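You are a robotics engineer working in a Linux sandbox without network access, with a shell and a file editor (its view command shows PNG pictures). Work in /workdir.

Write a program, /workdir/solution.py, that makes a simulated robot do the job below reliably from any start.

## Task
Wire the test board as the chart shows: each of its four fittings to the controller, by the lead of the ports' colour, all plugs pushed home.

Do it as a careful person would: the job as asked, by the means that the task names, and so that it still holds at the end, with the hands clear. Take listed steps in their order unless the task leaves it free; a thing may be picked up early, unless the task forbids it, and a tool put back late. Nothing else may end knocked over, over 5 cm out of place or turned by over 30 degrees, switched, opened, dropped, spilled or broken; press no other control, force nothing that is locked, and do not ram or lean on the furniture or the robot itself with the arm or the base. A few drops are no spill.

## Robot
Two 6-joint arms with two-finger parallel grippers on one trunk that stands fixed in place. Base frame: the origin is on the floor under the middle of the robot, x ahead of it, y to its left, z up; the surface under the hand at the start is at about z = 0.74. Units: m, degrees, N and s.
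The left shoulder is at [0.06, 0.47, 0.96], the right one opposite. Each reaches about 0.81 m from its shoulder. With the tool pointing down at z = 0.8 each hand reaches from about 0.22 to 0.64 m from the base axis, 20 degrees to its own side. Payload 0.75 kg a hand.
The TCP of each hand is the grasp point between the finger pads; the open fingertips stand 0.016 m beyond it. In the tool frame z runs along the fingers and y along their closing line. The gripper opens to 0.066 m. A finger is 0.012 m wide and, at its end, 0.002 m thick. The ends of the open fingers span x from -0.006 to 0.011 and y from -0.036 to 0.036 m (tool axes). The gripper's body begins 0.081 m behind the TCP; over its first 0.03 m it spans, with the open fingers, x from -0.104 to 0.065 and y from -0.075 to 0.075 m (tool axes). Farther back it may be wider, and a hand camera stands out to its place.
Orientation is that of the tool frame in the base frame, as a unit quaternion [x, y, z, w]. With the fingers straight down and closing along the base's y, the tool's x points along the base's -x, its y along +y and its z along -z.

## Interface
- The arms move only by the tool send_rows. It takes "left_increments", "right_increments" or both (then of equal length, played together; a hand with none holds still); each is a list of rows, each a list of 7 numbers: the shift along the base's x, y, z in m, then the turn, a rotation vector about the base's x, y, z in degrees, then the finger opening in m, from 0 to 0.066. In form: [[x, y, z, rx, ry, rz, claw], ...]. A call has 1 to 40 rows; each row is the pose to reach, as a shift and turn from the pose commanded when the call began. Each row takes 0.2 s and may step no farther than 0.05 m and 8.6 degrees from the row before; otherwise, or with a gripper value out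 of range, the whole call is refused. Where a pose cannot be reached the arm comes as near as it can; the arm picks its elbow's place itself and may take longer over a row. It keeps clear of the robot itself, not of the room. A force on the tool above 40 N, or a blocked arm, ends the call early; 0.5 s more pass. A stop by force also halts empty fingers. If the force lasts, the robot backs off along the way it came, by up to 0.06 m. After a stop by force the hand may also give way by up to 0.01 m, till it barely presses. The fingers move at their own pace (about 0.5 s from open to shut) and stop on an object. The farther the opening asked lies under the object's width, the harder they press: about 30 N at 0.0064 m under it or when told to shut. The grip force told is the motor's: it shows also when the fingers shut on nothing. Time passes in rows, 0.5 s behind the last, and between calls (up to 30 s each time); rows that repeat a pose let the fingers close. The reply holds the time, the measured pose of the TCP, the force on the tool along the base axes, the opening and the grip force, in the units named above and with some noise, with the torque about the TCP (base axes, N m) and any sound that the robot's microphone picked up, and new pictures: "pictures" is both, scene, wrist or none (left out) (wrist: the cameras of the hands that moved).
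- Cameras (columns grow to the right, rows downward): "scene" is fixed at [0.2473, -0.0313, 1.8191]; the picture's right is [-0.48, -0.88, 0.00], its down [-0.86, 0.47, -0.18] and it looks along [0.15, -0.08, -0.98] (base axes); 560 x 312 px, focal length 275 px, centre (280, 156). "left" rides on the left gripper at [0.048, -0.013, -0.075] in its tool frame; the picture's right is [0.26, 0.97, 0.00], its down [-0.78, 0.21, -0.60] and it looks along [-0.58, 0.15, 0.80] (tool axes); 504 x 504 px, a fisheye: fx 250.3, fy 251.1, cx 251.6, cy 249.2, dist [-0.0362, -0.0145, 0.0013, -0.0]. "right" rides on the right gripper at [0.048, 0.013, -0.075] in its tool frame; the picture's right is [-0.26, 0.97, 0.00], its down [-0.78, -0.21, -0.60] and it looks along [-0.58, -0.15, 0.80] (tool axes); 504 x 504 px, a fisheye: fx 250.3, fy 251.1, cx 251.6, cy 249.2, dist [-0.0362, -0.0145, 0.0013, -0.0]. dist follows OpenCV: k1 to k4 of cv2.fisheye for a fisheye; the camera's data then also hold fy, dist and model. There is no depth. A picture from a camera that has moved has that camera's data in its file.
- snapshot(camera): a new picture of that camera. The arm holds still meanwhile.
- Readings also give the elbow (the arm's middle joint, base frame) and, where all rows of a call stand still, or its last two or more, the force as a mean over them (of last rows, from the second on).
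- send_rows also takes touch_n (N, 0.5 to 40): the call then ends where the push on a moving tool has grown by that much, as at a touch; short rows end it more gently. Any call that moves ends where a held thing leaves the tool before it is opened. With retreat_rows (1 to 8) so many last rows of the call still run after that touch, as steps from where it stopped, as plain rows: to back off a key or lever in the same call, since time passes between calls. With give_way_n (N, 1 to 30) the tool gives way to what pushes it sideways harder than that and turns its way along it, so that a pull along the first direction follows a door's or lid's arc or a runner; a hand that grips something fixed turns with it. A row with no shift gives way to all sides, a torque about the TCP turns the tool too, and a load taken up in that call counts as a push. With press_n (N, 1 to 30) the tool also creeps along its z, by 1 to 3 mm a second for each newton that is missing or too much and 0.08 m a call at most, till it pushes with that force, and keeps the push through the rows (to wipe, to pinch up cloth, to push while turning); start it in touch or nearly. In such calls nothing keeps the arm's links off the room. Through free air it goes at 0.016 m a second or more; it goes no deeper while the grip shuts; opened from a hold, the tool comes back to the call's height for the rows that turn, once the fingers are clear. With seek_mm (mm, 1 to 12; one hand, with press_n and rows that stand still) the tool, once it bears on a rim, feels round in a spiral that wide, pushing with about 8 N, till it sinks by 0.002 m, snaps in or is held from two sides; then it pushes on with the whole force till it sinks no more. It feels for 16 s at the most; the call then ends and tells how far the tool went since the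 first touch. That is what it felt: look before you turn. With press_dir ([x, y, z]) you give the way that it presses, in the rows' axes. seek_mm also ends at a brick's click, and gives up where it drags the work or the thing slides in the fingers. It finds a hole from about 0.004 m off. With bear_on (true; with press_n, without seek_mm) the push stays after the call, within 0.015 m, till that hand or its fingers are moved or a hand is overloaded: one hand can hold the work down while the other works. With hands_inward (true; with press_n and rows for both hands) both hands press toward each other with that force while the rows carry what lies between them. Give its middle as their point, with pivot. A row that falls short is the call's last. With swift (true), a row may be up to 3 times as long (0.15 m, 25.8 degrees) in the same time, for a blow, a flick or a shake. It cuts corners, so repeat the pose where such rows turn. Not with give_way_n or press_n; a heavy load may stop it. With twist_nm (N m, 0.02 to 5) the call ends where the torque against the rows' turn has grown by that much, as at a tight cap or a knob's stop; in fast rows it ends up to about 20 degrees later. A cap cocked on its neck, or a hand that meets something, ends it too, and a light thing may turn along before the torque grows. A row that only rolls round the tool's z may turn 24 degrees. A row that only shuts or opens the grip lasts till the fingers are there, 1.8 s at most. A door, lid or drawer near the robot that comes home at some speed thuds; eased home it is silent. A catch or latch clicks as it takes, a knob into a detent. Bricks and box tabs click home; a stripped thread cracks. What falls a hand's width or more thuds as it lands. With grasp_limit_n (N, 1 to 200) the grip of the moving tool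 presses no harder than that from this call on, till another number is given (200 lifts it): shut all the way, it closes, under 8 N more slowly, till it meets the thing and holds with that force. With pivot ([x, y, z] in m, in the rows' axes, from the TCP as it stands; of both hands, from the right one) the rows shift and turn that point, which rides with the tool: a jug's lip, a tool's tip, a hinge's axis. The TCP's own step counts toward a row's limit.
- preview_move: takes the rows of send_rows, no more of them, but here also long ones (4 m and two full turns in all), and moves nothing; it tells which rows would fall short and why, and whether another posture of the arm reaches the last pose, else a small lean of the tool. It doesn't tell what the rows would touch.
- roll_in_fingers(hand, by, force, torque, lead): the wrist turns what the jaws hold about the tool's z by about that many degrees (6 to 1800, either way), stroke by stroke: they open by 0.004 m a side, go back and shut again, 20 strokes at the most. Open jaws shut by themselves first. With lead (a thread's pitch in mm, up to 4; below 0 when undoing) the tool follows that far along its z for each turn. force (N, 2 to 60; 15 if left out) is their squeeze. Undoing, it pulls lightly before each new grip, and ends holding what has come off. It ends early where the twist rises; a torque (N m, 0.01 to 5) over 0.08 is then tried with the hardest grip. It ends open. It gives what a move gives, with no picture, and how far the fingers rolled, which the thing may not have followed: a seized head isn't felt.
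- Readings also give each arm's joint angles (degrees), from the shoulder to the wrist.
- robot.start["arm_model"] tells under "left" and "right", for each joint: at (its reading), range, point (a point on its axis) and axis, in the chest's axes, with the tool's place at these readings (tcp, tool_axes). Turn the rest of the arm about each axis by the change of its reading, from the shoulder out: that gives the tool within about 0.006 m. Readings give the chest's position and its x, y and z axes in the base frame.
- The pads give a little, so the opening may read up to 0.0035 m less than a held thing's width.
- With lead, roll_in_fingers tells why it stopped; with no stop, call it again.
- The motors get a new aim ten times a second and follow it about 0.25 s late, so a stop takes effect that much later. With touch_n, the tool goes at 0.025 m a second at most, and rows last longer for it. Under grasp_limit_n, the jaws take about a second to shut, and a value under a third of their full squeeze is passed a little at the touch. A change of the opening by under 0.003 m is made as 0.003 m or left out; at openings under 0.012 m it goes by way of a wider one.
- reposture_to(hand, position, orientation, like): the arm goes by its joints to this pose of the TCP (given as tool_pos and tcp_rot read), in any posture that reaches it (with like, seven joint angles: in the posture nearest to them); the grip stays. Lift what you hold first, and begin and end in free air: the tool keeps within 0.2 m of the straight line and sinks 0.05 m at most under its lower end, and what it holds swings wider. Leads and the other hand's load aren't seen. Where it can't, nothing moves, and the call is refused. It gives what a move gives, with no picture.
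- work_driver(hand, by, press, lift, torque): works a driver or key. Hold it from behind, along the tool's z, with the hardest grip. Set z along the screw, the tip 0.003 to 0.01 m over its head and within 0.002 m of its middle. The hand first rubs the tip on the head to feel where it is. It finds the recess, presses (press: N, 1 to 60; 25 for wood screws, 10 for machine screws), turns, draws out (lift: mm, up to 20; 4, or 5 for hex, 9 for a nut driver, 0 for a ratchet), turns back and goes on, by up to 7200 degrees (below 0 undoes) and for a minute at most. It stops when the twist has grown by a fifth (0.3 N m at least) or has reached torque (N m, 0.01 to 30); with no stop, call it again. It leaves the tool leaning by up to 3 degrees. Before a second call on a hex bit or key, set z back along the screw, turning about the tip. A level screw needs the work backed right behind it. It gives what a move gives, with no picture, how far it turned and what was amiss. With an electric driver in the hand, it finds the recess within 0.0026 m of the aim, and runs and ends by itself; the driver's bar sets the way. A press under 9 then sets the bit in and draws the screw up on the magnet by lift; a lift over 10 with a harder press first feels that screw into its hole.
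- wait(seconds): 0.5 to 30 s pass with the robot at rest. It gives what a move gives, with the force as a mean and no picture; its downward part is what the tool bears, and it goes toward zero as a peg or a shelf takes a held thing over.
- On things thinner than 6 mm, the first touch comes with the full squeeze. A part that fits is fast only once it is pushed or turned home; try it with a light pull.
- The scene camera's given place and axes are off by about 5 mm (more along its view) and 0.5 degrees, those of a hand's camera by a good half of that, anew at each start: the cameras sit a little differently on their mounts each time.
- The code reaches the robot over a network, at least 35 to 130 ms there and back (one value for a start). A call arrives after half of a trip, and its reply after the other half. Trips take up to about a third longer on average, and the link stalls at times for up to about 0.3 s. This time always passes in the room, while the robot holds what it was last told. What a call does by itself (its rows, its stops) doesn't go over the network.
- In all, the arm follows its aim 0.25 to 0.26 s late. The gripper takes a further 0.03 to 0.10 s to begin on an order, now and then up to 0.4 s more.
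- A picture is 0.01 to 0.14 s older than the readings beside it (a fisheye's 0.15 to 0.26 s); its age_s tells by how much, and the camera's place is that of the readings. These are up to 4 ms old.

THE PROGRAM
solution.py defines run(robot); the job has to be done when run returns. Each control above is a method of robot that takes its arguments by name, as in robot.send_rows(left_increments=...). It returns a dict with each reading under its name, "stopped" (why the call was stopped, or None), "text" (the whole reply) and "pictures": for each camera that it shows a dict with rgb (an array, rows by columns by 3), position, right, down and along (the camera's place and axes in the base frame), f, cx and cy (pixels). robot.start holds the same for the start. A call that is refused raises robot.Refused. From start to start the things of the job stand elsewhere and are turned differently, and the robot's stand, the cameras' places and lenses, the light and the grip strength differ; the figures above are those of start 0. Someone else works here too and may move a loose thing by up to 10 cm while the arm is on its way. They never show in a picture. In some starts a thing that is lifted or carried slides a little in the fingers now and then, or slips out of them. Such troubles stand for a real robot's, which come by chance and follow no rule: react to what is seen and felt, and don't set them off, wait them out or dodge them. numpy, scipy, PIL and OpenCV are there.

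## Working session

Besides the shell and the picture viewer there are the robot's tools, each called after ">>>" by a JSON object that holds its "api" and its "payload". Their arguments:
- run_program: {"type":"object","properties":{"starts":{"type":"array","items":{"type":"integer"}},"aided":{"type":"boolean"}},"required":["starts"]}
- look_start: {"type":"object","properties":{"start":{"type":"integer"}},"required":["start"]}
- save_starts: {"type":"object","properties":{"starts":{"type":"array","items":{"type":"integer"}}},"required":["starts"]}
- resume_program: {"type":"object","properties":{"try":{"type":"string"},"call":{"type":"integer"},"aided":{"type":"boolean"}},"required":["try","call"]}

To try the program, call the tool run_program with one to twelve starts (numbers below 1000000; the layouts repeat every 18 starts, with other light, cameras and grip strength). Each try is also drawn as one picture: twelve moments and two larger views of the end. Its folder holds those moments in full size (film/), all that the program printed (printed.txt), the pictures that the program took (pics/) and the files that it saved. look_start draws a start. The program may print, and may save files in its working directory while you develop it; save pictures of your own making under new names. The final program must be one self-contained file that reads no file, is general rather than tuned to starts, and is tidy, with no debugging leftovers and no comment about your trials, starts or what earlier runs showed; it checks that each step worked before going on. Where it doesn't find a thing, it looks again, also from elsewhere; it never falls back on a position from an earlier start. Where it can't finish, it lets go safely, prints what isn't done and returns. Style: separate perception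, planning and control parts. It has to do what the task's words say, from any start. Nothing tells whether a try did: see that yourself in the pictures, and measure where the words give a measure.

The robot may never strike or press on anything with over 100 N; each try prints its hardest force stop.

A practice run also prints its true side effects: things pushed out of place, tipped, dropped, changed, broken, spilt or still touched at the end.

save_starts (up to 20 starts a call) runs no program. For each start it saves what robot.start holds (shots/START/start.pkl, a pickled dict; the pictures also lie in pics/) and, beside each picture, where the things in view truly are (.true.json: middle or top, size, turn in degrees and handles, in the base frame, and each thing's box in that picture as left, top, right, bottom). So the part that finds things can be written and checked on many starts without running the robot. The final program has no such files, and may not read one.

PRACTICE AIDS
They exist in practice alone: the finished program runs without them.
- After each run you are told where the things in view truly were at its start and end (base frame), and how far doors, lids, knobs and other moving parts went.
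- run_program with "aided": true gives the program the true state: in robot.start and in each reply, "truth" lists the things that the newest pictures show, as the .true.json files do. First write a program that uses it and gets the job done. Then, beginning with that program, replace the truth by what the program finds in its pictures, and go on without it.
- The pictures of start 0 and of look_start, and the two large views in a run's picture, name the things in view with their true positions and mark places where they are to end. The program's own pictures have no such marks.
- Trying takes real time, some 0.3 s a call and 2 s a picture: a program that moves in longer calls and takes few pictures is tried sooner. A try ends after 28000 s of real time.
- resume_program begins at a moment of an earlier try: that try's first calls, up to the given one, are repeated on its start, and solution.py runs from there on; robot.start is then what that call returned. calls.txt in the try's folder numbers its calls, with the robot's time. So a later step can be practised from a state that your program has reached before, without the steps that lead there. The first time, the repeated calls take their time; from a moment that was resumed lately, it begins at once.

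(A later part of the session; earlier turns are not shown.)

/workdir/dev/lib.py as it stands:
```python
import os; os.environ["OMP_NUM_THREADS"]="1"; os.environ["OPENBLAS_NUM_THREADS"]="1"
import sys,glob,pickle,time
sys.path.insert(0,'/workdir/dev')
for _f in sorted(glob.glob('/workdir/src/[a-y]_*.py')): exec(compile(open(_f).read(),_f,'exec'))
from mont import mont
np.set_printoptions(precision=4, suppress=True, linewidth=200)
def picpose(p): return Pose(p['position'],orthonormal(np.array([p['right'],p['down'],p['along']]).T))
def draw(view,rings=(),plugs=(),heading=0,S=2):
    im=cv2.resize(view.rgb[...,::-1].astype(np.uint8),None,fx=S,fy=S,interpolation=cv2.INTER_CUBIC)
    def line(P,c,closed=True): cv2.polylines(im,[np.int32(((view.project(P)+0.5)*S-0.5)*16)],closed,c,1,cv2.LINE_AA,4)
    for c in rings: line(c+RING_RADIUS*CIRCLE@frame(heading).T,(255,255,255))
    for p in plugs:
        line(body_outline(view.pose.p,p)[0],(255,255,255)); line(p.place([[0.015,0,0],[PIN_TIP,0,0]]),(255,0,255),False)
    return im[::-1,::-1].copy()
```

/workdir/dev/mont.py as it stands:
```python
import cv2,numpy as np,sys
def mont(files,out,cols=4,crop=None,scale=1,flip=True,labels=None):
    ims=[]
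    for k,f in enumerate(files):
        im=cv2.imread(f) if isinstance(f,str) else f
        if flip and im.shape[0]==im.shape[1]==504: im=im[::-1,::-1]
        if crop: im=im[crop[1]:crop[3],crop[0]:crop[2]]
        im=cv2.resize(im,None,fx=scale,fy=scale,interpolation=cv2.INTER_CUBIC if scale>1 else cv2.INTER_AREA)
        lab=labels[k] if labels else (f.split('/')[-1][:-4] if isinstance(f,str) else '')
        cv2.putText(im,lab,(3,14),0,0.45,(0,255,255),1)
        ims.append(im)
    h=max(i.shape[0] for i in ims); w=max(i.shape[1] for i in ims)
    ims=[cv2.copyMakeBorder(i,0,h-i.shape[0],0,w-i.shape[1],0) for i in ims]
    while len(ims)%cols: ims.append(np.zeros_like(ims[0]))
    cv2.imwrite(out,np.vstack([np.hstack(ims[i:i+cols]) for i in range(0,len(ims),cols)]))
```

```bash
cd /workdir; cat src/c_cal.py; cat src/d_plan.py
```

```text
# ---------------------------------------------------------------- perception: the board and the arms' errors

class ArmModel:
    """Where a hand and its camera truly are: the read joints have offsets, and the camera sits off its place."""

    SPREAD = np.array([1.5, 1, 1, 2.5, 2.5, 3.5] + [0.003] * 3 + [0.3] * 3)
    USUAL_JOINTS = np.array([40.0, 25, 75, 0, 55, 40])

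    def __init__(self, start, side):
        self.chain = Kinematics(start, side)
        joints = np.array(start[f"{side}_joint angles"])[self.chain.used]
        picture = start["pictures"][side]
        camera = Pose(picture["position"], orthonormal(np.array([picture[k] for k in ("right", "down", "along")]).T))
        self.mount = self.chain.forward(joints)[0].inverse() @ camera
        self.error = np.zeros(12)

    def tool(self, joints):
        return self.chain.forward(joints + self.error[:6])[0]

    def camera(self, joints, error):
        return self.chain.forward(joints + error[:6])[0] @ self.mount @ Pose(error[6:9], turn(error[9:]))

    def joints_for(self, tool):
        """The joint readings that bring the tool truly to a pose in the usual posture, and whether they can be had."""
        joints, reached = self.chain.inverse(tool, self.USUAL_JOINTS)
        if joints[4] < 0:
            flipped = np.r_[joints[:3], wrap(joints[3] + 180), -joints[4], wrap(joints[5] + 180)]
            joints, reached = self.chain.inverse(tool, flipped)
        joints = joints - self.error[:6]
        return joints, reached and np.all((joints > self.chain.low + 1) & (joints < self.chain.high - 1))


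class Port:
    """A socket on the board, and what is known of the plug in it."""

    def __init__(self, colour, centre):
        self.colour, self.centre = colour, np.array(centre)
        self.plugged = False
        self.side, self.joints = None, None  # the arm that put the plug in, and its joints then
        self.standout = 0.0  # how far the plug looked to stand out when it had just snapped in
        self.failures = 0


class Board:
    """The row of ports. It is fitted to all the sightings so far, together with the errors of both arms."""

    def __init__(self, models):
        self.models = models
        self.heading = 0.0
        self.ports = []
        self.sightings = []

    @property
    def complete(self):
        return len(self.ports) == 2 * len(COLOURS)

    @property
    def axis(self):
        """The way in which a plug goes in."""
        return frame(self.heading)[:, 0]

    def gap(self, points):
        """How far points lie in front of the ports' faces."""
        return (self.ports[0].centre - points) @ self.axis

    def seat(self, port, standoff=-PIN_LENGTH, roll=0.0):
        """The pose of a plug in line with a port, its tip so far in front of the face."""
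        return Pose(port.centre - (PIN_TIP + standoff) * self.axis, frame(self.heading, 0, roll))

    def open_table(self, eye, colour, places):
        """Which places lie in front of the ports, and are not seen through a seated plug of that colour."""
        clear, rays = self.gap(places) > 0.005, unit(places - eye)
        for port in self.ports:
            if port.colour == colour and port.plugged:
                for point in self.seat(port).place([[-0.01, 0, 0], [0, 0, 0], [0.01, 0, 0]]):
                    clear &= np.linalg.norm(np.cross(rays, point - eye), axis=1) > 0.013
        return clear

    def record(self, side, joints, view):
        """Keeps the rings that a picture shows."""
        local = view.pose.inverse()
        rings = [(colour, local.place(centre)) for colour, centre in find_rings(view, self.heading)]
        if rings:
            self.sightings.append((side, joints, rings))

    def _cameras(self, errors):
        return [self.models[side].camera(joints, errors[side]) for side, joints, _ in self.sightings]

    def _seen_rings(self):
        cameras = self._cameras({side: model.error for side, model in self.models.items()})
        return [(index, colour, local, cameras[index].place(local))
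                for index, (_, _, rings) in enumerate(self.sightings) for colour, local in rings]

    def gather_ports(self):
        """Groups the rings seen into ports, at most two of a colour, from left to right."""
        self.ports = []
        seen = self._seen_rings()
        if not seen:
            return
        front = np.median([place[0] for *_, place in seen])
        for colour in COLOURS:
            places = np.array([p for _, c, _, p in seen if c == colour and abs(p[0] - front) < 0.07]).reshape(-1, 3)
            for _ in range(2):
                if len(places):
                    close = np.abs(places[:, None, 1] - places[:, 1]) < 0.045
                    group = close[np.argmax(close.sum(1))]
                    self.ports.append(Port(colour, np.median(places[group], axis=0)))
                    places = places[np.abs(places[:, 1] - self.ports[-1].centre[1]) > 0.06]
        self.ports.sort(key=lambda port: -port.centre[1])

    def refine(self):
        """Fits the row of ports and the errors of both arms to all the rings seen so far."""
        matches = []
        for index, colour, local, place in self._seen_rings():
            gaps = [np.linalg.norm(port.centre - place) if port.colour == colour else 1 for port in self.ports]
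            if min(gaps) < 0.055:
                matches.append((index, int(np.argmin(gaps)), local))
        views, ports, seen = (np.array(column) for column in zip(*matches))
        ranges = np.linalg.norm(seen, axis=1)

        def centres(x):
            along = x[27:]
            return np.c_[np.full(len(along), x[24]), along, np.full(len(along), x[26])] @ frame(x[25]).T

        def misfit(x):
            cameras = self._cameras({"left": x[:12], "right": x[12:24]})
            eyes, axes = np.array([c.p for c in cameras]), np.array([c.R for c in cameras])
            expected = np.einsum("ni,nij->nj", centres(x)[ports] - eyes[views], axes[views])
            return np.r_[250 * (unit(expected) - unit(seen)).ravel(),
                         (np.linalg.norm(expected, axis=1) - ranges) / (0.15 * ranges ** 2)]

        local = np.array([port.centre for port in self.ports]) @ frame(self.heading)
        prior = np.r_[np.zeros(24), np.median(local[:, 0]), 0, PORT_Z, local[:, 1]]
        spread = np.r_[ArmModel.SPREAD, ArmModel.SPREAD, 0.05, 5, 0.001, np.full(len(local), 0.05)]
        x = robust_fit(misfit, prior, spread, (20, 6, 2, 0.8, 0.6))
        self.models["left"].error, self.models["right"].error, self.heading = x[:12], x[12:24], x[25]
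        for port, centre in zip(self.ports, centres(x)):
            port.centre = centre

# ---------------------------------------------------------------- planning: grips and postures

TIP_HEIGHT = 0.0115  # the TCP stands this far above the middle of a plug when the fingertips touch the table
HAND_HULL = np.array([[x, y, -0.081] for x in (-0.104, 0.065) for y in (-0.075, 0.075)]
                     + [[0.065, y, -0.065] for y in (-0.03, 0.03)])
PITCHES = (10, 15, 20, 25, 30, 35, 40)
RELAY_PITCHES = (-10, 0, 10, 20, 30, 40)


class Grip:
    """How the hand stands to a plug or a cord that it takes: pitched forward, and a little rolled or swung."""

    def __init__(self, pitch, roll=0.0, swing=0.0):
        self.pitch, self.roll, self.swing = pitch, roll, swing

    def tool(self, plug):
        R = frame(heading_of(plug.R[:, 0]) + self.swing, self.pitch, self.roll) @ TOOL_DOWN
        return Pose(plug.p + R[:, 2] * TIP_HEIGHT / R[2, 2], R)

    def held(self):
        """The plug in the tool's frame, once the shut fingers have squared it."""
        return Grip(self.pitch).tool(Pose(np.zeros(3), np.eye(3))).inverse()


def posture_cost(model, board, tool):
    """How awkward a pose is for an arm: stretched, with a straight wrist or close to things. inf: impossible."""
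    hull = tool.place(HAND_HULL)
    room = min(np.min(np.maximum(board.gap(hull), hull[:, 2] - FITTINGS_TOP)), hull[:, 2].min() - TABLE_Z - 0.01)
    wrist = tool.p - 0.2 * tool.R[:, 2] - model.chain.points[1]
    if room < 0 or np.linalg.norm(wrist) > 0.62:
        return np.inf
    (_, shoulder, elbow, forearm, bend, spin), reached = model.joints_for(tool)
    if not reached or shoulder > 66 or elbow < 25 or bend < 14 or abs(forearm) > 95 or abs(spin) > 168:
        return np.inf
    excess = np.array([(shoulder - 50) / 8, (30 - bend) / 8, (abs(forearm) - 55) / 20, (0.012 - room) / 0.006])
    return np.sum(np.maximum(excess, 0) ** 2)


def best_grips(model, board, plug, pitches):
    """For each pitch that can take the plug, the least cost and its grip."""
    grips = []
    leans = sorted(((roll / 6) ** 2 + (swing / 8) ** 2, roll, swing)
                   for roll in (0, -7, 7, -14, 14) for swing in (0, -12, 12))
    for pitch in pitches:
        best = (np.inf, None)
        for extra, roll, swing in leans:
            if extra < best[0]:
                grip = Grip(pitch, roll, swing)
                cost = extra + posture_cost(model, board, grip.tool(plug))
                if cost < best[0]:
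                    best = (cost, grip)
        if best[1]:
            grips.append(best)
    return grips


def best_roll(model, board, port, held):
    """The least cost of seating a held plug, and the roll about its round pin that it takes."""
    best = (np.inf, 0.0)
    for roll in (0, -8, 8, -16, 16, -24, 24):
        extra = (roll / 14) ** 2
        if extra < best[0]:
            poses = [board.seat(port, standoff, roll) @ held.inverse() for standoff in (-PIN_LENGTH - 0.01, 0.03)]
            best = min(best, (extra + max(posture_cost(model, board, pose) for pose in poses), roll))
    return best


def plan_transfer(models, board, plug, port):
    """The least cost of bringing a plug to a port in one go, with the arm and the grip."""
    best = (np.inf, None, None)
    for side, model in models.items():
        for cost, grip in best_grips(model, board, plug, PITCHES):
            cost += ((grip.pitch - 25) / 12) ** 2
            if cost < best[0]:
                cost += best_roll(model, board, port, grip.held())[0]
                if cost < best[0]:
                    best = (cost, side, grip)
    return best


def best_spot(model, board, held, spots):
    """The least cost of laying a held plug down, and the one of the rated spots that has it."""
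    best = (np.inf, None)
    for cost, spot in spots:
        if cost < best[0]:
            cost += posture_cost(model, board, spot @ held.inverse())
            if cost < best[0]:
                best = (cost, spot)
    return best


def plan_relay(models, board, plug, spots):
    """The least cost of moving a plug to one of the rated spots, with the arm and the grip."""
    best = (np.inf, None, None)
    for side, model in models.items():
        for cost, grip in best_grips(model, board, plug, RELAY_PITCHES):
            cost += ((grip.pitch - 25) / 20) ** 2
            if cost < best[0]:
                cost += best_spot(model, board, grip.held(), spots)[0]
                if cost < best[0]:
                    best = (cost, side, grip)
    return best


def plan_draw(model, board, holds):
    """The least cost of gripping a cord at one of the rated holds, with that hold and the grip."""
    best = (np.inf, None, None)
    for hindrance, hold in sorted(holds, key=lambda rated: rated[0]):
        if hindrance < best[0]:
            for cost, grip in best_grips(model, board, hold, RELAY_PITCHES):
                cost += hindrance + ((grip.pitch - 8) / 15) ** 2
                if cost < best[0]:
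                    best = (cost, hold, grip)
    return best


# ---------------------------------------------------------------- planning: the order, and the cords

PLUG_LINE = np.array([[x, 0, 0] for x in (0.02, 0.01, 0, -0.01, -0.02)])
STIFF_LINE = np.array([[x, 0, 0] for x in np.arange(0.015, -0.06, -0.008)])  # a touch here levers a plug out
FINGER_TIPS = np.array([[x, y, 0] for x in (-0.025, -0.01, 0.005) for y in np.linspace(-0.018, 0.018, 5)])
FINGER_BACKS = np.array([[x, y, 0] for x in (-0.03, -0.018, -0.006) for y in np.linspace(-0.034, 0.034, 9)])
WINDING_COST = 4.0  # of two leads that end hooked into each other
MOST_FAILURES = 8  # after which a port is given up
COVERED = 1.5  # from this cover on, a plug is not to be taken where it lies


def cord_course(ends):
    """Points along the likely course of a lead from one plug to the other, or of its start if only one is known."""
    if len(ends) < 2:
        return np.array([end.place([x, 0, 0]) for end in ends for x in np.arange(0.02, -0.1, -0.01)]).reshape(-1, 3)
    one, other = ends
    first, last = one.place([-0.026, 0, 0]), other.place([-0.026, 0, 0])
    t, bows = np.linspace(0, 1, 50)[:, None], np.arange(0.02, 0.4, 0.02)[:, None, None]
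    courses = ((1 - t) ** 3 * first + 3 * (1 - t) ** 2 * t * (first - bows * one.R[:, 0])
               + 3 * (1 - t) * t ** 2 * (last - bows * other.R[:, 0]) + t ** 3 * last)
    course = courses[np.argmin(np.abs(length_of(courses) - CORD_LENGTH))]
    return np.vstack([one.place(PLUG_LINE), course, other.place(PLUG_LINE[::-1])])


def crowding(points, course, width=0.016):
    """1 where the course runs through the points as seen from above, falling off toward 0 beside them."""
    gaps = np.linalg.norm(points[:, None, :2] - course[:, :2], axis=-1)
    return np.exp(-(gaps.min(initial=1.0) / width) ** 2)


def twist(board, plug, other, port, other_port):
    """1 or more where a plug is not on the same side of the lead's other plug as its port is of the other's."""
    sideways = frame(board.heading)[:, 1]
    apart = (plug.p - other.p) @ sideways * np.sign((port.centre - other_port.centre) @ sideways)
    return max((0.04 - apart) / 0.04, 0)


def cramped(board, hold):
    """Up to 1 where the backs of fingers that take something lying there would touch the board."""
    return np.clip((0.014 - board.gap(hold.place(FINGER_BACKS)).min()) / 0.008, 0, 1)


class Lead:
    """One state of a lead: its loose plugs, the ports it is in and those still free, each from left to right."""

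    def __init__(self, board, loose, taken, free):
        self.board, self.loose, self.taken, self.free = board, loose, taken, free
        self.ends = [board.seat(port) for port in taken] + loose
        self.course = cord_course(self.ends)
        self.stiff = np.array([board.seat(port).place(STIFF_LINE) for port in taken]).reshape(-1, 3)
        self.steps = {(plug, port): Lead(board, [p for p in loose if p is not plug], taken + [port],
                                         [p for p in free if p is not port])
                      for plug in loose for port in [self.port_for(plug)]}

    @classmethod
    def of(cls, board, loose, colour):
        ports = [port for port in board.ports if port.colour == colour]
        return cls(board, sorted(loose[colour], key=lambda plug: -plug.p[1]),
                   [port for port in ports if port.plugged], [port for port in ports if not port.plugged])

    def port_for(self, plug):
        if len(self.loose) == len(self.free):
            return self.free[self.loose.index(plug)]
        return min(self.free, key=lambda port: np.linalg.norm(port.centre - plug.p))

    def spans(self, port=None):
        """Whether the lead is in at both ends with that port, or with any, between them."""
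        return len(self.taken) == 2 and any(np.prod([end.centre[1] - other.centre[1] for end in self.taken]) < 0
                                            for other in ([port] if port else self.board.ports))

    def jostle(self, hold):
        """Up to 1 where the backs of fingers that take something lying there would touch a seated plug."""
        return crowding(hold.place(FINGER_BACKS), self.stiff, 0.01)

    def cover(self, plug):
        """How much this lead is in the way of fingers that take a lying plug, its own or another's."""
        tips = plug.place(FINGER_TIPS)
        if not self.taken:
            return 0.0 if plug in self.ends else 0.5 * crowding(tips, self.course)
        course = self.course[:len(self.course) // 2] if plug in self.ends else self.course
        return 3 * max(crowding(tips, course), 1.5 * self.jostle(plug))

    @functools.cache
    def hindrance(self, plug, port):
        """How much this lead hinders bringing a plug, its own or another's, to a port."""
        seat = self.board.seat(port)
        cost = self.cover(plug)
        if plug not in self.ends:
            crossing = bool(self.taken) * crowding(seat.place(STIFF_LINE), self.course)
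            return cost + 8 * self.spans(port) + self.spans() + crossing
        if len(self.loose) == 2:
            after = self.steps[plug, port]
            cost += (np.linalg.norm(seat.p - after.loose[0].p) / 0.24) ** 4
            cost += 4 * min(twist(self.board, seat, after.loose[0], port, after.free[0]), 1)
        return cost


class Tangle:
    """Two leads whose cords cross, with the signed count of the crossings at which each of them lies on top.

    A carried plug passes over everything, so it changes the count of its own lead alone. Once all four plugs
    are in, either count tells how often the leads are wound round each other.
    """

    def __init__(self, cords, counts, strands):
        self.cords, self.counts = cords, counts
        self.strands = strands  # for each loose plug: its lead, the points of the cord that move with it, its seat

    @classmethod
    def of(cls, leads, cords, first_on_top):
        """From both cords as traced, and for each of their crossings whether the first cord is the upper one."""
        *places, signs = crossings(*cords)
        on_top = np.array([first_on_top, np.logical_not(first_on_top)], bool)
        strands = {}
        for k, (lead, cord) in enumerate(zip(leads, cords)):
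            pinned = np.round(np.r_[places[k][~on_top[k]], len(cord) / 2]).astype(int)
            free = [np.arange(pinned.min() + 1, -1, -1), np.arange(pinned.max() - 2, len(cord))]
            strands |= {plug: (k, free[lead.ends.index(plug)], lead.board.seat(port)) for plug, port in lead.steps}
        return cls(cords, [signs[on_top[0]].sum(), -signs[on_top[1]].sum()], strands)

    def moved(self, plug, pose):
        """The tangle once one of its plugs has been carried to a pose."""
        k, points, _ = self.strands[plug]
        cords, counts = [cord.copy() for cord in self.cords], list(self.counts)
        cords[k][points] = [*np.linspace(cords[k][points[0]], pose.place([-0.03, 0, 0]), len(points) - 1), pose.p]
        counts[k] = counts[1 - k] + crossings(cords[k], cords[1 - k])[2].sum()
        return Tangle(cords, counts, dict(self.strands))

    @functools.cache
    def plugged(self, plug):
        """The tangle once a plug has gone to its port."""
        if plug not in self.strands:
            return self
        after = self.moved(plug, self.strands[plug][2])
        del after.strands[plug]
        return after

    def cost(self):
        """The cost of the turns that the leads end with if their plugs go straight to the ports, in the best order."""
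        least = np.inf if self.strands else WINDING_COST * self.counts[0] ** 2
        for plug in self.strands:
            least = least and min(least, self.plugged(plug).cost)
        return least

    def eased_by(self, plug, spot):
        """Whether moving a plug to a spot undoes a crossing."""
        return np.abs(self.moved(plug, spot).counts).sum() < np.abs(self.counts).sum()

    def spot_cost(self, plug, spot):
        """The cost of a spot that winds the leads further, or leaves it in doubt on which side a plug or cord lies."""
        if plug not in self.strands:
            return 0.0
        k, points, _ = self.strands[plug]
        after = self.moved(plug, spot)
        strand, other = after.cords[k][points], self.cords[1 - k]
        slack = max(length_of(self.cords[k][points]) - length_of(strand), 0)
        return (3 * max(after.cost - self.cost, 0) + (slack / 0.05) ** 2
                + 4 * crowding(spot.place(FINGER_TIPS), other) + 6 * crowding(other[[0, 1, -2, -1]], strand, 0.02))


def rank_transfers(leads, tangles):
    """The (plug, port) that may come next, by the cost of the best whole order that begins with them."""

    def options(states, knots):
        for i, lead in enumerate(states):
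            for (plug, port), after in lead.steps.items():
                cost = sum(other.hindrance(plug, port) for other in states)
                rest = least(states[:i] + (after,) + states[i + 1:], tuple(knot.plugged(plug) for knot in knots))
                yield cost + rest, plug, port

    @functools.cache
    def least(states, knots):
        return min([option[0] for option in options(states, knots)] or [sum(knot.cost for knot in knots)])

    ranked = sorted(options(tuple(leads), tangles), key=lambda option: option[0] + 2 * option[2].failures)
    return [(plug, port) for _, plug, port in ranked if port.failures < MOST_FAILURES]


def resting(board, spot, partners):
    """How a plug comes to lie on a spot: its springy cord turns it away from the lead's other plug."""
    apart = sum((spot.p - end.p) @ frame(board.heading)[:, 1] for end in partners)
    return Pose(spot.p, frame(board.heading + 60 * np.tanh(apart / 0.2)))


def rate_spots(board, leads, plug, port, coming=None, least=0.0):
    """Places to move a plug to that is meant for a port, as (cost, pose); all more than least from where it lies.

    Good ones lie in the open with the leads as they are, as they are about to be (coming), and as they will end.
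    """
    index = COLOURS.index(port.colour)
    own = (coming or leads)[index]
    others = {lead for states in (leads, coming or leads) for i, lead in enumerate(states) if i != index}
    partner = [end for end in own.ends if end is not plug][:1]
    other_port = [p for p in own.taken + own.free if p is not port][:1]
    finished = [Lead(board, [], lead.taken + lead.free, []) for i, lead in enumerate(leads) if i != index]
    weights = {lead: 2 for lead in others} | {lead: 0.7 for lead in finished if not lead.spans()}
    weights[Lead(board, [], other_port, [])] = 2 if own.taken else 0.7
    lying = [(p, i != index) for i, lead in enumerate(leads) for p in lead.loose if p is not plug]
    turned = abs(wrap(heading_of(plug.R[:, 0]) - board.heading)) > 80
    spots = []
    for gap, aside, heading in itertools.product((0.065, 0.085, 0.11, 0.14), np.arange(-0.3, 0.301, 0.0125),
                                                 (0, -45, 45) if turned else (0,)):
        place = port.centre + frame(board.heading) @ [-gap, aside, 0]
        spot = Pose([*place[:2], LYING_Z], frame(board.heading + heading))
        cost = (aside / 0.25) ** 2 + (np.linalg.norm(spot.p - plug.p) / 0.2) ** 2 + ((gap - 0.08) / 0.06) ** 2
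        cost += (heading / 25) ** 2 + sum((np.linalg.norm(spot.p - end.p) / 0.26) ** 6 for end in partner)
        cost += sum(3 * twist(board, spot, end, port, p) for end, p in zip(partner, other_port))
        if cost < 12 and np.linalg.norm(spot.p - plug.p) > least:
            laid = resting(board, spot, partner)
            course, tips = cord_course([laid] + partner), np.vstack([spot.place(FINGER_TIPS), laid.place(FINGER_TIPS)])
            cost += sum(weight * lead.cover(laid) for lead, weight in weights.items())
            for other, foreign in lying:
                cost += 8 * crowding(tips, other.place(PLUG_LINE))
                cost += 4 * foreign * crowding(other.place(FINGER_TIPS), course)
            spots.append((cost, spot))
    return sorted(spots, key=lambda rated: rated[0])


class Move:
    """One taking of a plug: to its port or, if spots are given, to the best of them."""

    def __init__(self, plug, port, cost, side, grip, spots=None):
        self.plug, self.port, self.cost, self.side, self.grip, self.spots = plug, port, cost, side, grip, spots


def next_move(models, board, leads, tangles, may_relay):
    """The best next move, or None.

    Before any plug goes in, one is moved aside if it is out of reach or about to be covered, or to unwind two leads.
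    """

    def relay(plug, port, coming=None, knot=None):
        spots = [(cost, spot) for cost, spot in rate_spots(board, leads, plug, port, coming, 0.02)
                 if knot is None or knot.eased_by(plug, spot)]
        spots = [(cost + sum(tangle.spot_cost(plug, spot) for tangle in tangles), spot) for cost, spot in spots[:80]]
        spots.sort(key=lambda rated: rated[0])
        move = Move(plug, port, *plan_relay(models, board, plug, spots), spots)
        return move if move.side else None

    def cover(plug, states):
        return sum(lead.cover(plug) for lead in states)

    def frees(move, states):
        """Whether a relay brings its plug into the open."""
        spot = best_spot(models[move.side], board, move.grip.held(), move.spots)[1]
        own = states[COLOURS.index(move.port.colour)]
        laid = resting(board, spot, [end for end in own.ends if end is not move.plug])
        return cover(laid, [lead for lead in states if lead is not own]) < COVERED

    for knot in tangles:
        if knot.cost:
            moves = [relay(plug, port, knot=knot) for lead in leads for plug, port in lead.steps
                     if plug in knot.strands and may_relay(port.colour, plug)]
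            move = min(filter(None, moves), key=lambda move: move.cost, default=None)
            if move and move.cost < 16:
                return move
    for plug, port in rank_transfers(leads, tangles):
        move = Move(plug, port, *plan_transfer(models, board, plug, port))
        if not move.side or may_relay(port.colour, plug) and move.cost > 12:
            aside = relay(plug, port)
            if aside and aside.cost < move.cost - 5:
                return aside
        if not move.side:
            continue
        after = [lead.steps.get((plug, port), lead) for lead in leads]
        for colour, lead in zip(COLOURS, after):
            for other in lead.loose:
                if may_relay(colour, other) and cover(other, leads) < COVERED < cover(other, after):
                    aside = relay(other, lead.port_for(other), after)
                    if aside and aside.cost < 12 and frees(aside, after):
                        return aside
        return move
    return None



# ---------------------------------------------------------------- planning: where to look from

VIEW_Z, OVERVIEW_Z = TABLE_Z + 0.12, TABLE_Z + 0.23


def within_reach(model, tool):
    """The pose, drawn toward the shoulder if the arm would otherwise be stretched."""
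    inward = unit((model.chain.points[1] - tool.p) * [1, 1, 0])
    for shift in np.arange(0, 0.1, 0.01):
        joints, reached = model.joints_for(tool.shifted(shift * inward))
        if reached and joints[2] > 20:
            return tool.shifted(shift * inward)
    return tool


def viewpoint(model, board, place):
    """The cost and the pose from which an arm best looks down at a place."""
    poses = []
    for gap, pitch in itertools.product((0.075, 0.095, 0.115), range(10, 41, 5)):
        tool = Pose([*(place - gap * board.axis)[:2], VIEW_Z], frame(board.heading, pitch) @ TOOL_DOWN)
        poses.append((min(posture_cost(model, board, tool), 1000) + (pitch / 15) ** 2 + 100 * gap, tool))
    return min(poses, key=lambda rated: rated[0])


def overview(model, points):
    """The pose from which a hand's camera has all the points in sight."""
    middle = (points.min(0) + points.max(0)) / 2
    return within_reach(model, Pose([middle[0] + 0.045, middle[1], OVERVIEW_Z], TOOL_DOWN))
```

```bash
cd /workdir; ls runs | tail -50 | tr '\n' ' '; echo; cat dev/inject.py; cat dev/s.py; cat dev/m.py; cat dev/r1.py; grep -c "slipped out" runs/02[2-5]*/notes.txt | grep -v ":0"
```

```text
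020_start14 020_start17 021_start16 021_start17 021_start6 021_start8 022_start10 022_start15 022_start16 022_start26 022_start28 022_start33 022_start34 022_start8 023_start10 023_start15 023_start16 023_start8 024_start16 024_start26 024_start28 024_start33 024_start34 024_start6 025_start36 025_start37 025_start38 025_start39 025_start40 025_start41 025_start43 025_start45 025_start47 025_start48 025_start49 025_start50 026_start53 026_start54 026_start57 026_start58 026_start59 026_start61 027_start56 027_start59 027_start62 027_start64 027_start65 027_start68 027_start69 027_start70 

# practice only: lets some carried plugs fall, to exercise the recovery
_insert = Job.insert
_rng = np.random.default_rng()
def _ins(self, arm, port, held):
    _ST['k'] = _ST.get('k', 0) + 1
    if _ST['k'] in (2, 5, 8): _ST['drop'] = int(_rng.integers(1, 3))
    return _insert(self, arm, port, held)
Job.insert = _ins
_get = _Spy.__getattr__
def _ga(s, name):
    f = _get(s, name)
    def call(**kw):
        if name == 'send_rows' and _ST.get('drop'):
            _ST['drop'] -= 1
            if not _ST['drop']:
                key = next(iter(kw)); rows = kw[key]; i = int(_rng.integers(0, len(rows)))
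                kw[key] = (rows[:i + 1] + [rows[i][:6] + [0.024]] * 4 + rows[i:] + rows[-1:] * 2)[:40]
                note('DROP', i, len(rows))
        return f(**kw)
    return call
_Spy.__getattr__ = _ga
import sys,glob,pickle,re,numpy as np
np.set_printoptions(precision=1,suppress=True,linewidth=200)
V=len(sys.argv)>2
for d in sorted(glob.glob(f'/workdir/runs/{sys.argv[1]}*'),key=lambda d:int(d.split('start')[1])):
    if V and sys.argv[2]!='all' and d.split('start')[1] not in sys.argv[2:]: continue
    try: LOG,C=pickle.load(open(d+'/log.pkl','rb'))
    except Exception: print(d,'no log'); continue
    out=[]
    for e in LOG:
        t,a=e['tag'],e['a']
        if t=='PLAN':
            s=('\n  %d %s%d,%d,%d>%d %s%d c%.0f'%(e['n'],a[0][0],a[1][0]*1000,a[1][1]*1000,a[2],a[4][1]*1000,a[5][0],a[6],a[9]) if V else '|%s'%a[0][0])+('T' if a[10] else '')+('~' if a[11] else '')
        elif t=='push': s='%s%d'%('+' if 'snap' in a[1] else 'X%s@%d '%(a[0],e['n']),a[2])
        elif t=='check':
            s='%s:%s'%(a[0][0],'BARE' if a[3] else 'none' if a[1] is None else '%.1f'%(a[1]*1000))
            if not V and a[1] is not None and a[1]<a[2]+0.0012: continue
        elif t=='SEARCH': s='S'
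        elif t=='HINT': s='h' if not a[2] else 'h?'
        elif t in ('LAY','KNOT','NOTRACE','CORDW') and not V: continue
        elif t.isupper(): s='%s@%d(%s)'%(t,e['n'],' '.join(str(np.round(x,3).tolist() if isinstance(x,(np.ndarray,float)) else x) for x in a).replace("the ","")[:34])
        else: continue
        out.append(s)
    print(d.split('/')[-1],len(C),' '.join(out).replace('S S','SS').replace('S S','SS')[:3000 if V else 1400],'##',re.sub(r'\n',' / ',open(d+'/printed.txt').read())[-80:])
import sys,pickle,glob; sys.path.insert(0,'/workdir/dev')
from mont import mont
# m.py RUN:a-b ...  -> montage of the pictures taken in those calls
F=[];L=[]
for arg in sys.argv[1:]:
    run,rng=arg.split(':'); r,st=run.split('_'); d=f'/workdir/runs/{r}_start{st}'
    LOG,C=pickle.load(open(d+'/log.pkl','rb')); P=[f for f in sorted(glob.glob(d+'/pics/*.png'),key=lambda f:int(f.split('/')[-1].split('_')[0])) if not f.split('/')[-1].startswith('000_')]
    S=[n+1 for n,c in enumerate(C) if c[0]=='snapshot']
    for part in rng.split(','):
        a,b=(part.split('-')*2)[:2]
        for n,f in zip(S,P):
            if int(a)<=n<=int(b): F.append(f); L.append(f's{st} c{n}')
cols=4 if len(F)>6 else 3
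mont(F,'/workdir/tmp/a.png',cols=cols,scale=0.75 if cols==4 else 0.9,labels=L,crop=(10,60,494,504)); print(L)
from lib import *
import json
from PIL import Image
def load_pics(d):
    LOG,C=pickle.load(open(d+'/log.pkl','rb')); P=[f for f in sorted(glob.glob(d+'/pics/*.png'),key=lambda f:int(f.split('/')[-1].split('_')[0])) if not f.split('/')[-1].startswith('000_')]
    S=[n+1 for n,c in enumerate(C) if c[0]=='snapshot']; out={}
    for n,f in zip(S,P):
        side=C[n-1][1]['camera']
        if side=='scene': continue
        out[n]=(side,f,{**next((c[2] for c in C[n-1::-1] if 'left_joint angles' in c[2]),{}),**C[n-1][2]})
    return LOG,C,out
def getpic(f):
    j=json.load(open(f[:-4]+'.json')); j['rgb']=np.array(Image.open(f).convert('RGB')); return j
if __name__=='__main__':
    d='runs/'+sys.argv[1]; LOG,C,P=load_pics(d)
    print(os.listdir(d+'/pics')[5:10], open(P[min(P)][1][:-4]+'.json').read()[:600])
    for n in sorted(P)[:int(sys.argv[2])]:
        side,f,r=P[n]; pic=getpic(f); v=View(pic,picpose(pic))
        print(n,side,[(c[0],p.round(3).tolist()) for c,p in find_rings(v,0)])
def restore(d,e):
    """board, models, loose from a map note"""
    st=d.split('start')[-1]; f=d+'/start.pkl'
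    S=pickle.load(open(f if os.path.exists(f) else f'/workdir/shots/{int(st)}/start.pkl','rb')); models={s:ArmModel(S,s) for s in SIDES}; b=Board(models); b.heading=e['heading']
    for s in SIDES: models[s].error=e['errors'][s]
    for c,p,pl,fl in e['ports']:
        b.ports.append(Port(c,p)); b.ports[-1].plugged=pl; b.ports[-1].failures=fl
    return b,models,{c:[Pose(*x) for x in v] for c,v in e['loose'].items()}
def calview(P,n,models):
    side,f,r=P[n]; m=models[side]; return View(getpic(f),m.camera(np.array(r[side+'_joint angles'])[m.chain.used],m.error))
```

```bash
cd /workdir; grep -v -E "^[0-9]+ (settle|near|step|map|before|check|ring)" runs/027_start64/notes.txt | cut -c1-190 | tail -n 150 | head -60
```

```text
475 DROP 1 7 
478 inhand 0.8088 [-0.9 -0.  -9.9] [ -0.  -18.8   0.1] true [0.436, 0.312, 0.768] yaw 181.0 tilt 107 est-true [5.7 0.4 0.8]
492 push [ 9.3 -0.4 -0.4] snap 15 None true [0.479, 0.31, 0.779] yaw 180.0 tilt 90 est-true [ 4.9  0.8 -0.1]
500 KNOT rg 0 0 0 0 
500 PLAN blue [ 0.454 -0.216  0.747] -29 to [ 0.5   -0.181  0.779] right 25 0 0 0.0 0 False 
506 pick 1.0 true [0.448, -0.215, 0.747] yaw -28.0 tilt 90 est-true [4.7 0.  1.3]
509 pick 0.9851 true [0.448, -0.215, 0.747] yaw -28.0 tilt 90 est-true [ 5.2 -0.7  0.2]
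510 held [-0.1 -1.4 11.2] [-1.9  1.6  0.2] 0.013 
512 inhand 0.9697 [-0.4  1.   1.4] [-0.  -0.  -0.1] true [0.418, -0.215, 0.815] yaw -28.0 tilt 91 est-true [6.  0.2 1.3]
515 inhand 1.0 [-0.1 -0.1  0.1] [-0.  -0.  -0.1] true [0.44, -0.181, 0.777] yaw 0.0 tilt 92 est-true [ 4.6 -0.4  1.2]
528 push [ 8.6  1.  -0.1] snap 15 None true [0.479, -0.18, 0.778] yaw 0.0 tilt 92 est-true [5.3 0.7 0.5]
536 KNOT rg 0 0 0 0 
536 PLAN green [ 0.393 -0.044  0.747] 44 to [ 0.5   -0.015  0.779] right 20 0 0 1.2 0 False 
539 TRACKED green 0.3913 
539 MOVED green 
542 HINT right green 1 
544 SEARCH right (0.38, 0.36, 0.87, 0, 15) [0, 0, 1, 0] 
546 SEARCH right (0.38, 0.2, 0.87, 0, 15) [0, 0, 1, 0] 
548 SEARCH right (0.38, 0.04, 0.87, 0, 15) [0, 0, 0, 0] 
550 KNOT rg 1 1 0 4 
550 PLAN green [0.416 0.07  0.747] 102 to [ 0.5   -0.015  0.779] right 30 0 -12 4.4 0 False 
553 TRACKED green 0.3971 
553 MOVED green 
556 KNOT rg 1 1 0 4 
556 PLAN green [0.408 0.069 0.747] 60 to [ 0.5   -0.016  0.779] right 30 0 0 0.7 0 False 
559 TRACKED green 0.4412 
559 MOVED green 
562 KNOT rg 1 1 0 4 
562 PLAN green [0.415 0.067 0.747] 98 to [ 0.5   -0.016  0.779] right 30 0 -12 3.6 0 False 
565 TRACKED green 0.4265 
565 MOVED green 
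568 KNOT rg 1 1 0 4 
568 PLAN green [0.409 0.068 0.747] 61 to [ 0.5   -0.016  0.779] right 30 0 0 0.7 0 False 
571 TRACKED green 0.4412 
571 MOVED green 
574 HINT right green 0 
576 KNOT rg 1 1 0 4 
576 PLAN green [0.418 0.065 0.747] 101 to [ 0.5   -0.016  0.779] right 30 0 -12 4.5 0 False 
579 TRACKED green 0.209 
579 MOVED green 
582 KNOT rg 1 1 0 4 
582 PLAN green [0.408 0.069 0.747] 60 to [ 0.5   -0.016  0.779] right 30 0 0 0.7 0 False 
585 TRACKED green 0.4853 
585 MOVED green 
588 KNOT rg 1 1 0 4 
588 PLAN green [0.415 0.067 0.747] 99 to [ 0.5   -0.016  0.779] right 30 0 -12 3.7 0 False 
591 TRACKED green 0.4179 
591 MOVED green 
594 KNOT rg 1 1 0 4 
594 PLAN green [0.409 0.068 0.747] 62 to [ 0.5   -0.016  0.779] right 30 0 0 0.7 0 False 
597 TRACKED green 0.4412 
597 MOVED green 
600 HINT right green 0 
602 KNOT rg 1 1 0 4 
602 PLAN green [0.419 0.065 0.747] 101 to [ 0.5   -0.016  0.779] right 30 0 -12 4.2 0 False 
605 TRACKED green 0.3134 
605 MOVED green 
608 KNOT rg 1 1 0 4 
608 PLAN green [0.408 0.069 0.747] 59 to [ 0.5   -0.017  0.779] right 30 0 0 0.7 0 False 
611 TRACKED green 0.4559 
```

```bash
cd /workdir; grep -h SETBACK runs/01[5-9]*/notes.txt runs/02[0-5]*/notes.txt | sed -E 's/^[0-9]+ //; s/(red|green|blue|yellow)/C/; s/(left|right)/S/; s/[0-9.]+/N/g' | sort | uniq -c | sort -rn; python3 dev/m.py 027_64:553,559,565 027_70:0-0; 
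```

```text
     35 SETBACK the S hand was stopped: stopped in row N (left hand): the force on the tool p 
     17 SETBACK no loose plug is within reach 
     14 SETBACK the S hand does not reach [N N N ] 
     12 SETBACK the S hand does not reach [ N -N   N ] 
      6 SETBACK the fingers shut to N m, which is not the C lead 
      5 SETBACK the C plug does not sit in the fingers as it should 
      4 SETBACK the C plug is no longer where it was 
      1 SETBACK the S hand was stopped: stopped in row N (right hand): the held thing left t 
      1 SETBACK the C plug slipped out of the fingers 
['s64 c553', 's64 c559', 's64 c565']
```

View /workdir/tmp/a.png

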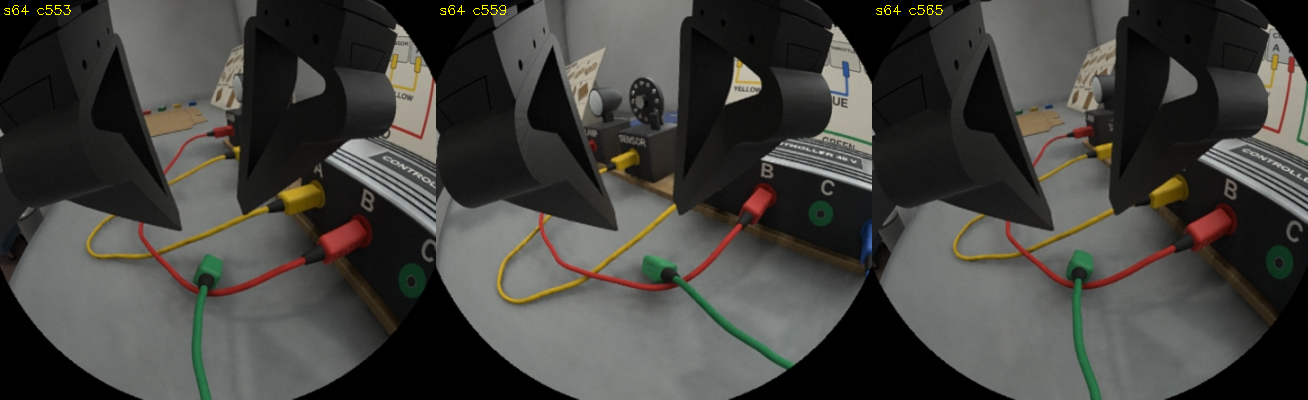

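```bash
cd /workdir; python3 dev/s.py 027 70 | cut -c1-200 | head -60; grep -n -E "pick|fingers shut|PROPPED" runs/027_start70/notes.txt | tail -40 | cut -c1-170
```

```text
027_start70 688 KNOT@25(yr 2 -1 -1 0) 
  25 g448,29,12>-193 r30 c2~ LAY@37([0.409, -0.03, 0.747] -0.173) h KNOT@48(yr 2 -1 -1 0) 
  48 g436,87,13>84 l25 c0 +12 g:-0.6 KNOT@84(yr 2 -1 -1 0) 
  84 r451,228,-22>412 l20 c4 DROP@96(2 10) SETBACK@100(red plug slipped out of fingers) h KNOT@106(yr 2 -1 -1 0) 
  106 b441,-139,-34>36 r30 c2 +15 b:-0.7 KNOT@146(yr 2 -1 -1 0) 
  146 b409,-185,-49>-80 r25 c0 +15 b:-0.5 KNOT@186(yr 2 -1 -1 0) 
  186 r445,282,-15>412 l20 c6 DROP@198(0 8) HEARD@199(thud) SETBACK@202(red plug slipped out of fingers) h KNOT@208(yr 2 -1 -1 0) 
  208 r428,171,-29>136 l20 c3~ LAY@219([0.382, 0.135, 0.747] 0.117) h? h? h KNOT@233(yr 2 -1 -1 0) 
  233 g413,-32,-29>-191 r25 c1 +12 g:-0.7 KNOT@273(yr 2 -1 -1 0) 
  273 y424,372,31>185 l25 c1 +12 y:-0.1 KNOT@308(yr 3 2 1 4) 
  308 r461,205,8>411 l25 c2 DRAW@311(red 10.0 10.9 0.046 20) HEARD@313(pop) SETBACK@315(red plug is no longer where it was) y:BARE g:-0.5 b:-0.8 b:-0.7 g:-0.8 h KNOT@333(yr 3 -2 -1 4) 
  333 y475,178,-7>185 l20 c9~ DRAW@336(yellow 3.4 6.2 0.1 10) PROPPED@338(yellow 1.0 [0.467, 0.177, 0.752]) LAY@344([0.427, 0.347, 0.747] 0.013) h KNOT@354(yr 2 -1 -1 0) 
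  354 r413,201,-37>411 l20 c8~ LAY@366([0.407, 0.248, 0.747] 0.028) h KNOT@376(yr 2 -1 -1 0) 
  376 y436,354,24>185 l25 c1 DROP@388(3 6) SETBACK@391(yellow plug slipped out of fingers) h KNOT@397(yr 3 -2 -1 4) 
  397 y440,190,-27>185 l20 c9~ DRAW@400(yellow 4.0 3.5 0.094 0) CORDW@406(0.003) LAY@407([0.427, 0.347, 0.747] 0.06) h KNOT@417(yr 4 -1 -1 0) 
  417 y429,346,-5>185 l20 c6 PROPPED@422(yellow 0.933 [0.422, 0.346, 0.758]) +12 y:-0.4 KNOT@452(yr 3 2 1 4) 
  452 y428,412,47>300 l25 c1 DRAW@455(yellow 8.0 2.1 0.07 20) CORDW@462(0.003) LAY@463([0.427, 0.25, 0.747] 0.059) h KNOT@473(yr 2 1 1 4) 
  473 r408,158,-27>410 l20 c14~ DRAW@476(red 3.6 1.7 0.07 0) CORDW@482(0.002) LAY@483([0.382, 0.223, 0.747] 0.055) h KNOT@493(yr 2 1 1 4) 
  493 r369,177,-37>410 l10 c9~ DRAW@496(red 4.5 4.6 0.04 0) LAY@506([0.352, 0.235, 0.747] 0.058) h KNOT@516(yr 1 1 0 4) 
  516 y460,286,5>300 l25 c3 +12 y:-0.1 KNOT@550(yr 1 -1 0 4) 
  550 r353,127,-23>134 l15 c1 +12 r:-0.1 KNOT@585(yr 1 1 0 4) 
  585 r359,259,5>410 l10 c2 TRACKED@588(red 0.794) PROPPED@590(red 1.0 [0.358, 0.256, 0.751]) SETBACK@595(fingers shut to 0.0181 m, which is) h KNOT@601(yr 1 1 0 4) 
  601 r330,253,5>410 l10 c2 PROPPED@608(red 1.0 [0.357, 0.255, 0.752]) SETBACK@613(fingers shut to 0.0181 m, which is) h KNOT@619(yr 1 1 0 4) 
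  619 r331,254,8>410 l15 c2 PROPPED@626(red 1.0 [0.359, 0.257, 0.752]) SETBACK@631(fingers shut to 0.0181 m, which is) h KNOT@637(yr 1 1 0 4) 
  637 r331,256,9>410 l15 c2 PROPPED@644(red 1.0 [0.36, 0.259, 0.751]) SETBACK@649(fingers shut to 0.0181 m, which is) h KNOT@655(yr 1 1 0 4) 
  655 r330,255,9>410 l15 c2 PROPPED@662(red 1.0 [0.359, 0.259, 0.751]) SETBACK@667(fingers shut to 0.0181 m, which is) h KNOT@673(yr 1 1 0 4) S KNOT@677(yr 1 1 0 4) S KNOT@681(yr 1 1 0 4) S KNOT@685(y
141:243 pick 0.9545 true [0.415, -0.032, 0.747] yaw -28.0 tilt 90 est-true [-1.9 -1.   1.2]
168:278 pick 1.0 true [0.429, 0.371, 0.747] yaw 31.0 tilt 90 est-true [-4.6 -0.2  1.3]
169:281 pick 1.0 true [0.429, 0.371, 0.747] yaw 31.0 tilt 90 est-true [-4.9 -0.2  1.2]
198:315 pick 0.0 true [0.453, 0.198, 0.747] yaw -9.0 tilt 90 est-true [8.1 5.8 0. ]
211:338 PROPPED yellow 1.0 [0.467 0.177 0.752] 
212:338 pick 1.0 true [0.47, 0.177, 0.749] yaw -17.0 tilt 97 est-true [-3.4 -0.2  3. ]
213:341 pick 0.9545 true [0.469, 0.177, 0.749] yaw -18.0 tilt 96 est-true [-4.6 -0.2  3. ]
223:360 pick 1.0 true [0.416, 0.202, 0.747] yaw -36.0 tilt 90 est-true [-3.6  0.   2. ]
224:363 pick 0.9846 true [0.416, 0.202, 0.747] yaw -36.0 tilt 90 est-true [-3.4 -0.2  1.5]
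233:381 pick 1.0 true [0.436, 0.353, 0.747] yaw 29.0 tilt 90 est-true [-4.8 -0.5  1.8]
234:384 pick 1.0 true [0.436, 0.353, 0.747] yaw 29.0 tilt 90 est-true [-4.2 -0.2  1.1]
254:422 PROPPED yellow 0.9328 [0.422 0.346 0.758] 
255:422 pick 0.9328 true [0.426, 0.346, 0.755] yaw -5.0 tilt 80 est-true [-4.1 -0.4  2.5]
256:425 pick 0.9846 true [0.426, 0.346, 0.755] yaw -5.0 tilt 80 est-true [-3.4 -0.1  1.1]
303:500 pick 0.9851 true [0.369, 0.178, 0.75] yaw -35.0 tilt 79 est-true [-1.9 -0.8 -0.8]
304:503 pick 0.9697 true [0.37, 0.177, 0.749] yaw -36.0 tilt 83 est-true [-3.2  0.6  0.9]
313:521 pick 1.0 true [0.461, 0.285, 0.747] yaw 4.0 tilt 90 est-true [-3.4 -0.1  2.5]
314:524 pick 1.0 true [0.461, 0.285, 0.747] yaw 4.0 tilt 90 est-true [-3.1 -0.1  1.9]
339:556 pick 1.0 true [0.356, 0.128, 0.747] yaw -22.0 tilt 90 est-true [-3.9 -0.1  2. ]
340:559 pick 0.9091 true [0.356, 0.128, 0.747] yaw -22.0 tilt 90 est-true [-3.9 -0.2  1.5]
365:590 PROPPED red 1.0 [0.358 0.256 0.751] 
366:590 pick 1.0 true [0.361, 0.256, 0.75] yaw 4.0 tilt 90 est-true [-3.3 -0.4  1.3]
367:593 pick 1.0 true [0.361, 0.256, 0.75] yaw 4.0 tilt 90 est-true [-3.3 -0.1  0.2]
368:595 SETBACK the fingers shut to 0.0181 m, which is not the red lead 
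376:608 PROPPED red 1.0 [0.357 0.255 0.752] 
377:608 pick 1.0 true [0.361, 0.256, 0.75] yaw 5.0 tilt 90 est-true [-3.8 -0.6  2. ]
378:611 pick 1.0 true [0.361, 0.256, 0.75] yaw 5.0 tilt 90 est-true [-3.3 -0.3  0.6]
379:613 SETBACK the fingers shut to 0.0181 m, which is not the red lead 
387:626 PROPPED red 1.0 [0.359 0.257 0.752] 
388:626 pick 1.0 true [0.363, 0.258, 0.75] yaw 8.0 tilt 90 est-true [-3.6 -0.6  2. ]
389:629 pick 1.0 true [0.363, 0.258, 0.75] yaw 8.0 tilt 90 est-true [-3.4  0.   0.7]
390:631 SETBACK the fingers shut to 0.0181 m, which is not the red lead 
398:644 PROPPED red 1.0 [0.36  0.259 0.751] 
399:644 pick 1.0 true [0.362, 0.259, 0.75] yaw 9.0 tilt 90 est-true [-2.5 -0.4  0.8]
400:647 pick 1.0 true [0.362, 0.259, 0.75] yaw 9.0 tilt 90 est-true [-2.7  0.3  0.3]
401:649 SETBACK the fingers shut to 0.0181 m, which is not the red lead 
409:662 PROPPED red 1.0 [0.359 0.259 0.751] 
410:662 pick 1.0 true [0.362, 0.259, 0.75] yaw 10.0 tilt 90 est-true [-2.9 -0.3  1.4]
411:665 pick 1.0 true [0.362, 0.259, 0.75] yaw 10.0 tilt 90 est-true [-2.9  0.1  0.3]
412:667 SETBACK the fingers shut to 0.0181 m, which is not the red lead 
```

```bash
cd /workdir; cat dev/lib.py | head -20; cat dev/u1.py; cat build.sh; cat release.py
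```

```text
import os; os.environ["OMP_NUM_THREADS"]="1"; os.environ["OPENBLAS_NUM_THREADS"]="1"
import sys,glob,pickle,time
sys.path.insert(0,'/workdir/dev')
for _f in sorted(glob.glob('/workdir/src/[a-y]_*.py')): exec(compile(open(_f).read(),_f,'exec'))
from mont import mont
np.set_printoptions(precision=4, suppress=True, linewidth=200)
def picpose(p): return Pose(p['position'],orthonormal(np.array([p['right'],p['down'],p['along']]).T))
def draw(view,rings=(),plugs=(),heading=0,S=2):
    im=cv2.resize(view.rgb[...,::-1].astype(np.uint8),None,fx=S,fy=S,interpolation=cv2.INTER_CUBIC)
    def line(P,c,closed=True): cv2.polylines(im,[np.int32(((view.project(P)+0.5)*S-0.5)*16)],closed,c,1,cv2.LINE_AA,4)
    for c in rings: line(c+RING_RADIUS*CIRCLE@frame(heading).T,(255,255,255))
    for p in plugs:
        line(body_outline(view.pose.p,p)[0],(255,255,255)); line(p.place([[0.015,0,0],[PIN_TIP,0,0]]),(255,0,255),False)
    return im[::-1,::-1].copy()
from r1 import *
for d in sorted(sum([glob.glob('runs/'+r+'*') for r in sys.argv[1:]],[])):
    LOG,C,P=load_pics(d); models=None; last=None; flat=0
    for i,e in enumerate(LOG):
        if e['tag']=='map': b,models,_=restore(d,e); k=0
        if e['tag']=='pick':
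            k+=1
            if k>1: continue
            prior=Pose(*e['prior']); raised=prior.p[2]>LYING_Z+0.004 or e['plug'][0][2]>LYING_Z+0.004 or e['a'][0]<0.75
            if not raised:
                flat+=1
                if flat>1: continue
            n0=max(n for n in P if n<e['n']); V=[calview(P,n,models) for n in (n0,e['n'])]
            t0=time.time(); p,sh=track_propped(V,e['colour'],prior)
            T=[t for t in e['truth'] if t['name']==e['colour']+' plug']; t=min(T,key=lambda t:np.linalg.norm(p.p-t['centre'])) if T else dict(centre=p.p,tilt=0,yaw=0)
            print(d[5:],e['n'],'R' if raised else '-',e['colour'][0],'truez %.0f tilt %d'%(t['centre'][2]*1000-747,t['tilt']-90),'one',((e['plug'][0]-t['centre'])*1000).round(0),round(e['a'][0],2),'two',((p.p-t['centre'])*1000).round(0),round(sh,2),'pitch %d roll %d dh %d'%(np.degrees(np.arcsin(p.R[2,0])),np.degrees(np.arcsin(p.R[2,1])),wrap(2*(heading_of(p.R[:,0])-t['yaw']-90))/2),'%.1fs'%(time.time()-t0))
cd /workdir; cat src/a_head.py src/a_kin.py src/[b-f]_*.py src/z_dev.py > solution.py; python3 -c "import ast;ast.parse(open('/workdir/solution.py').read())"
import ast,glob,re
files=['src/a_head.py','src/a_kin.py']+sorted(glob.glob('src/[b-f]_*.py'))
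s='\n\n\n'.join(open(f).read().strip('\n') for f in files)+'\n'
L=s.split('\n'); drop=set()
for n in ast.walk(ast.parse(s)):
    if isinstance(n,ast.Expr) and isinstance(n.value,ast.Call) and getattr(n.value.func,'id','')=='note': drop|=set(range(n.lineno-1,n.end_lineno))
s='\n'.join(l for i,l in enumerate(L) if i not in drop)
s=re.sub(r'\n{4,}','\n\n\n',s)
s=re.sub(r'(# -{64} [^\n]*\n)\n(def |class )',r'\1\n\n\2',s)
T=ast.parse(s); open('solution.py','w').write(s)
for i,l in enumerate(s.split('\n')):
    if len(l)>120 or l!=l.rstrip(): print('long',i+1,len(l),l[:60])
names=[n.id for n in ast.walk(T) if isinstance(n,ast.Name) and isinstance(n.ctx,ast.Load)]+[n.attr for n in ast.walk(T) if isinstance(n,ast.Attribute) and isinstance(n.ctx,ast.Load)]
for n in ast.walk(T):
    if isinstance(n,(ast.FunctionDef,ast.ClassDef)) and n.name not in names and not n.name.startswith('__') and n.name!='run': print('unused def',n.name)
    if isinstance(n,ast.Attribute) and isinstance(n.ctx,ast.Store) and n.attr not in names: print('unused attr',n.attr)
    if isinstance(n,ast.FunctionDef):
        loads={m.id for m in ast.walk(n) if isinstance(m,ast.Name) and isinstance(m.ctx,ast.Load)}
        for v in {m.id for m in ast.walk(n) if isinstance(m,ast.Name) and isinstance(m.ctx,ast.Store)}|{a.arg for a in n.args.args}:
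            if v not in loads and v not in ('_','self'): print('unused local',n.name,v)
for n in T.body:
    if isinstance(n,ast.Assign):
        for m in ast.walk(n.targets[0]):
            if isinstance(m,ast.Name) and m.id not in names: print('unused const',m.id)
print(len(s.split('\n')),'lines', 'note(' in s)
```

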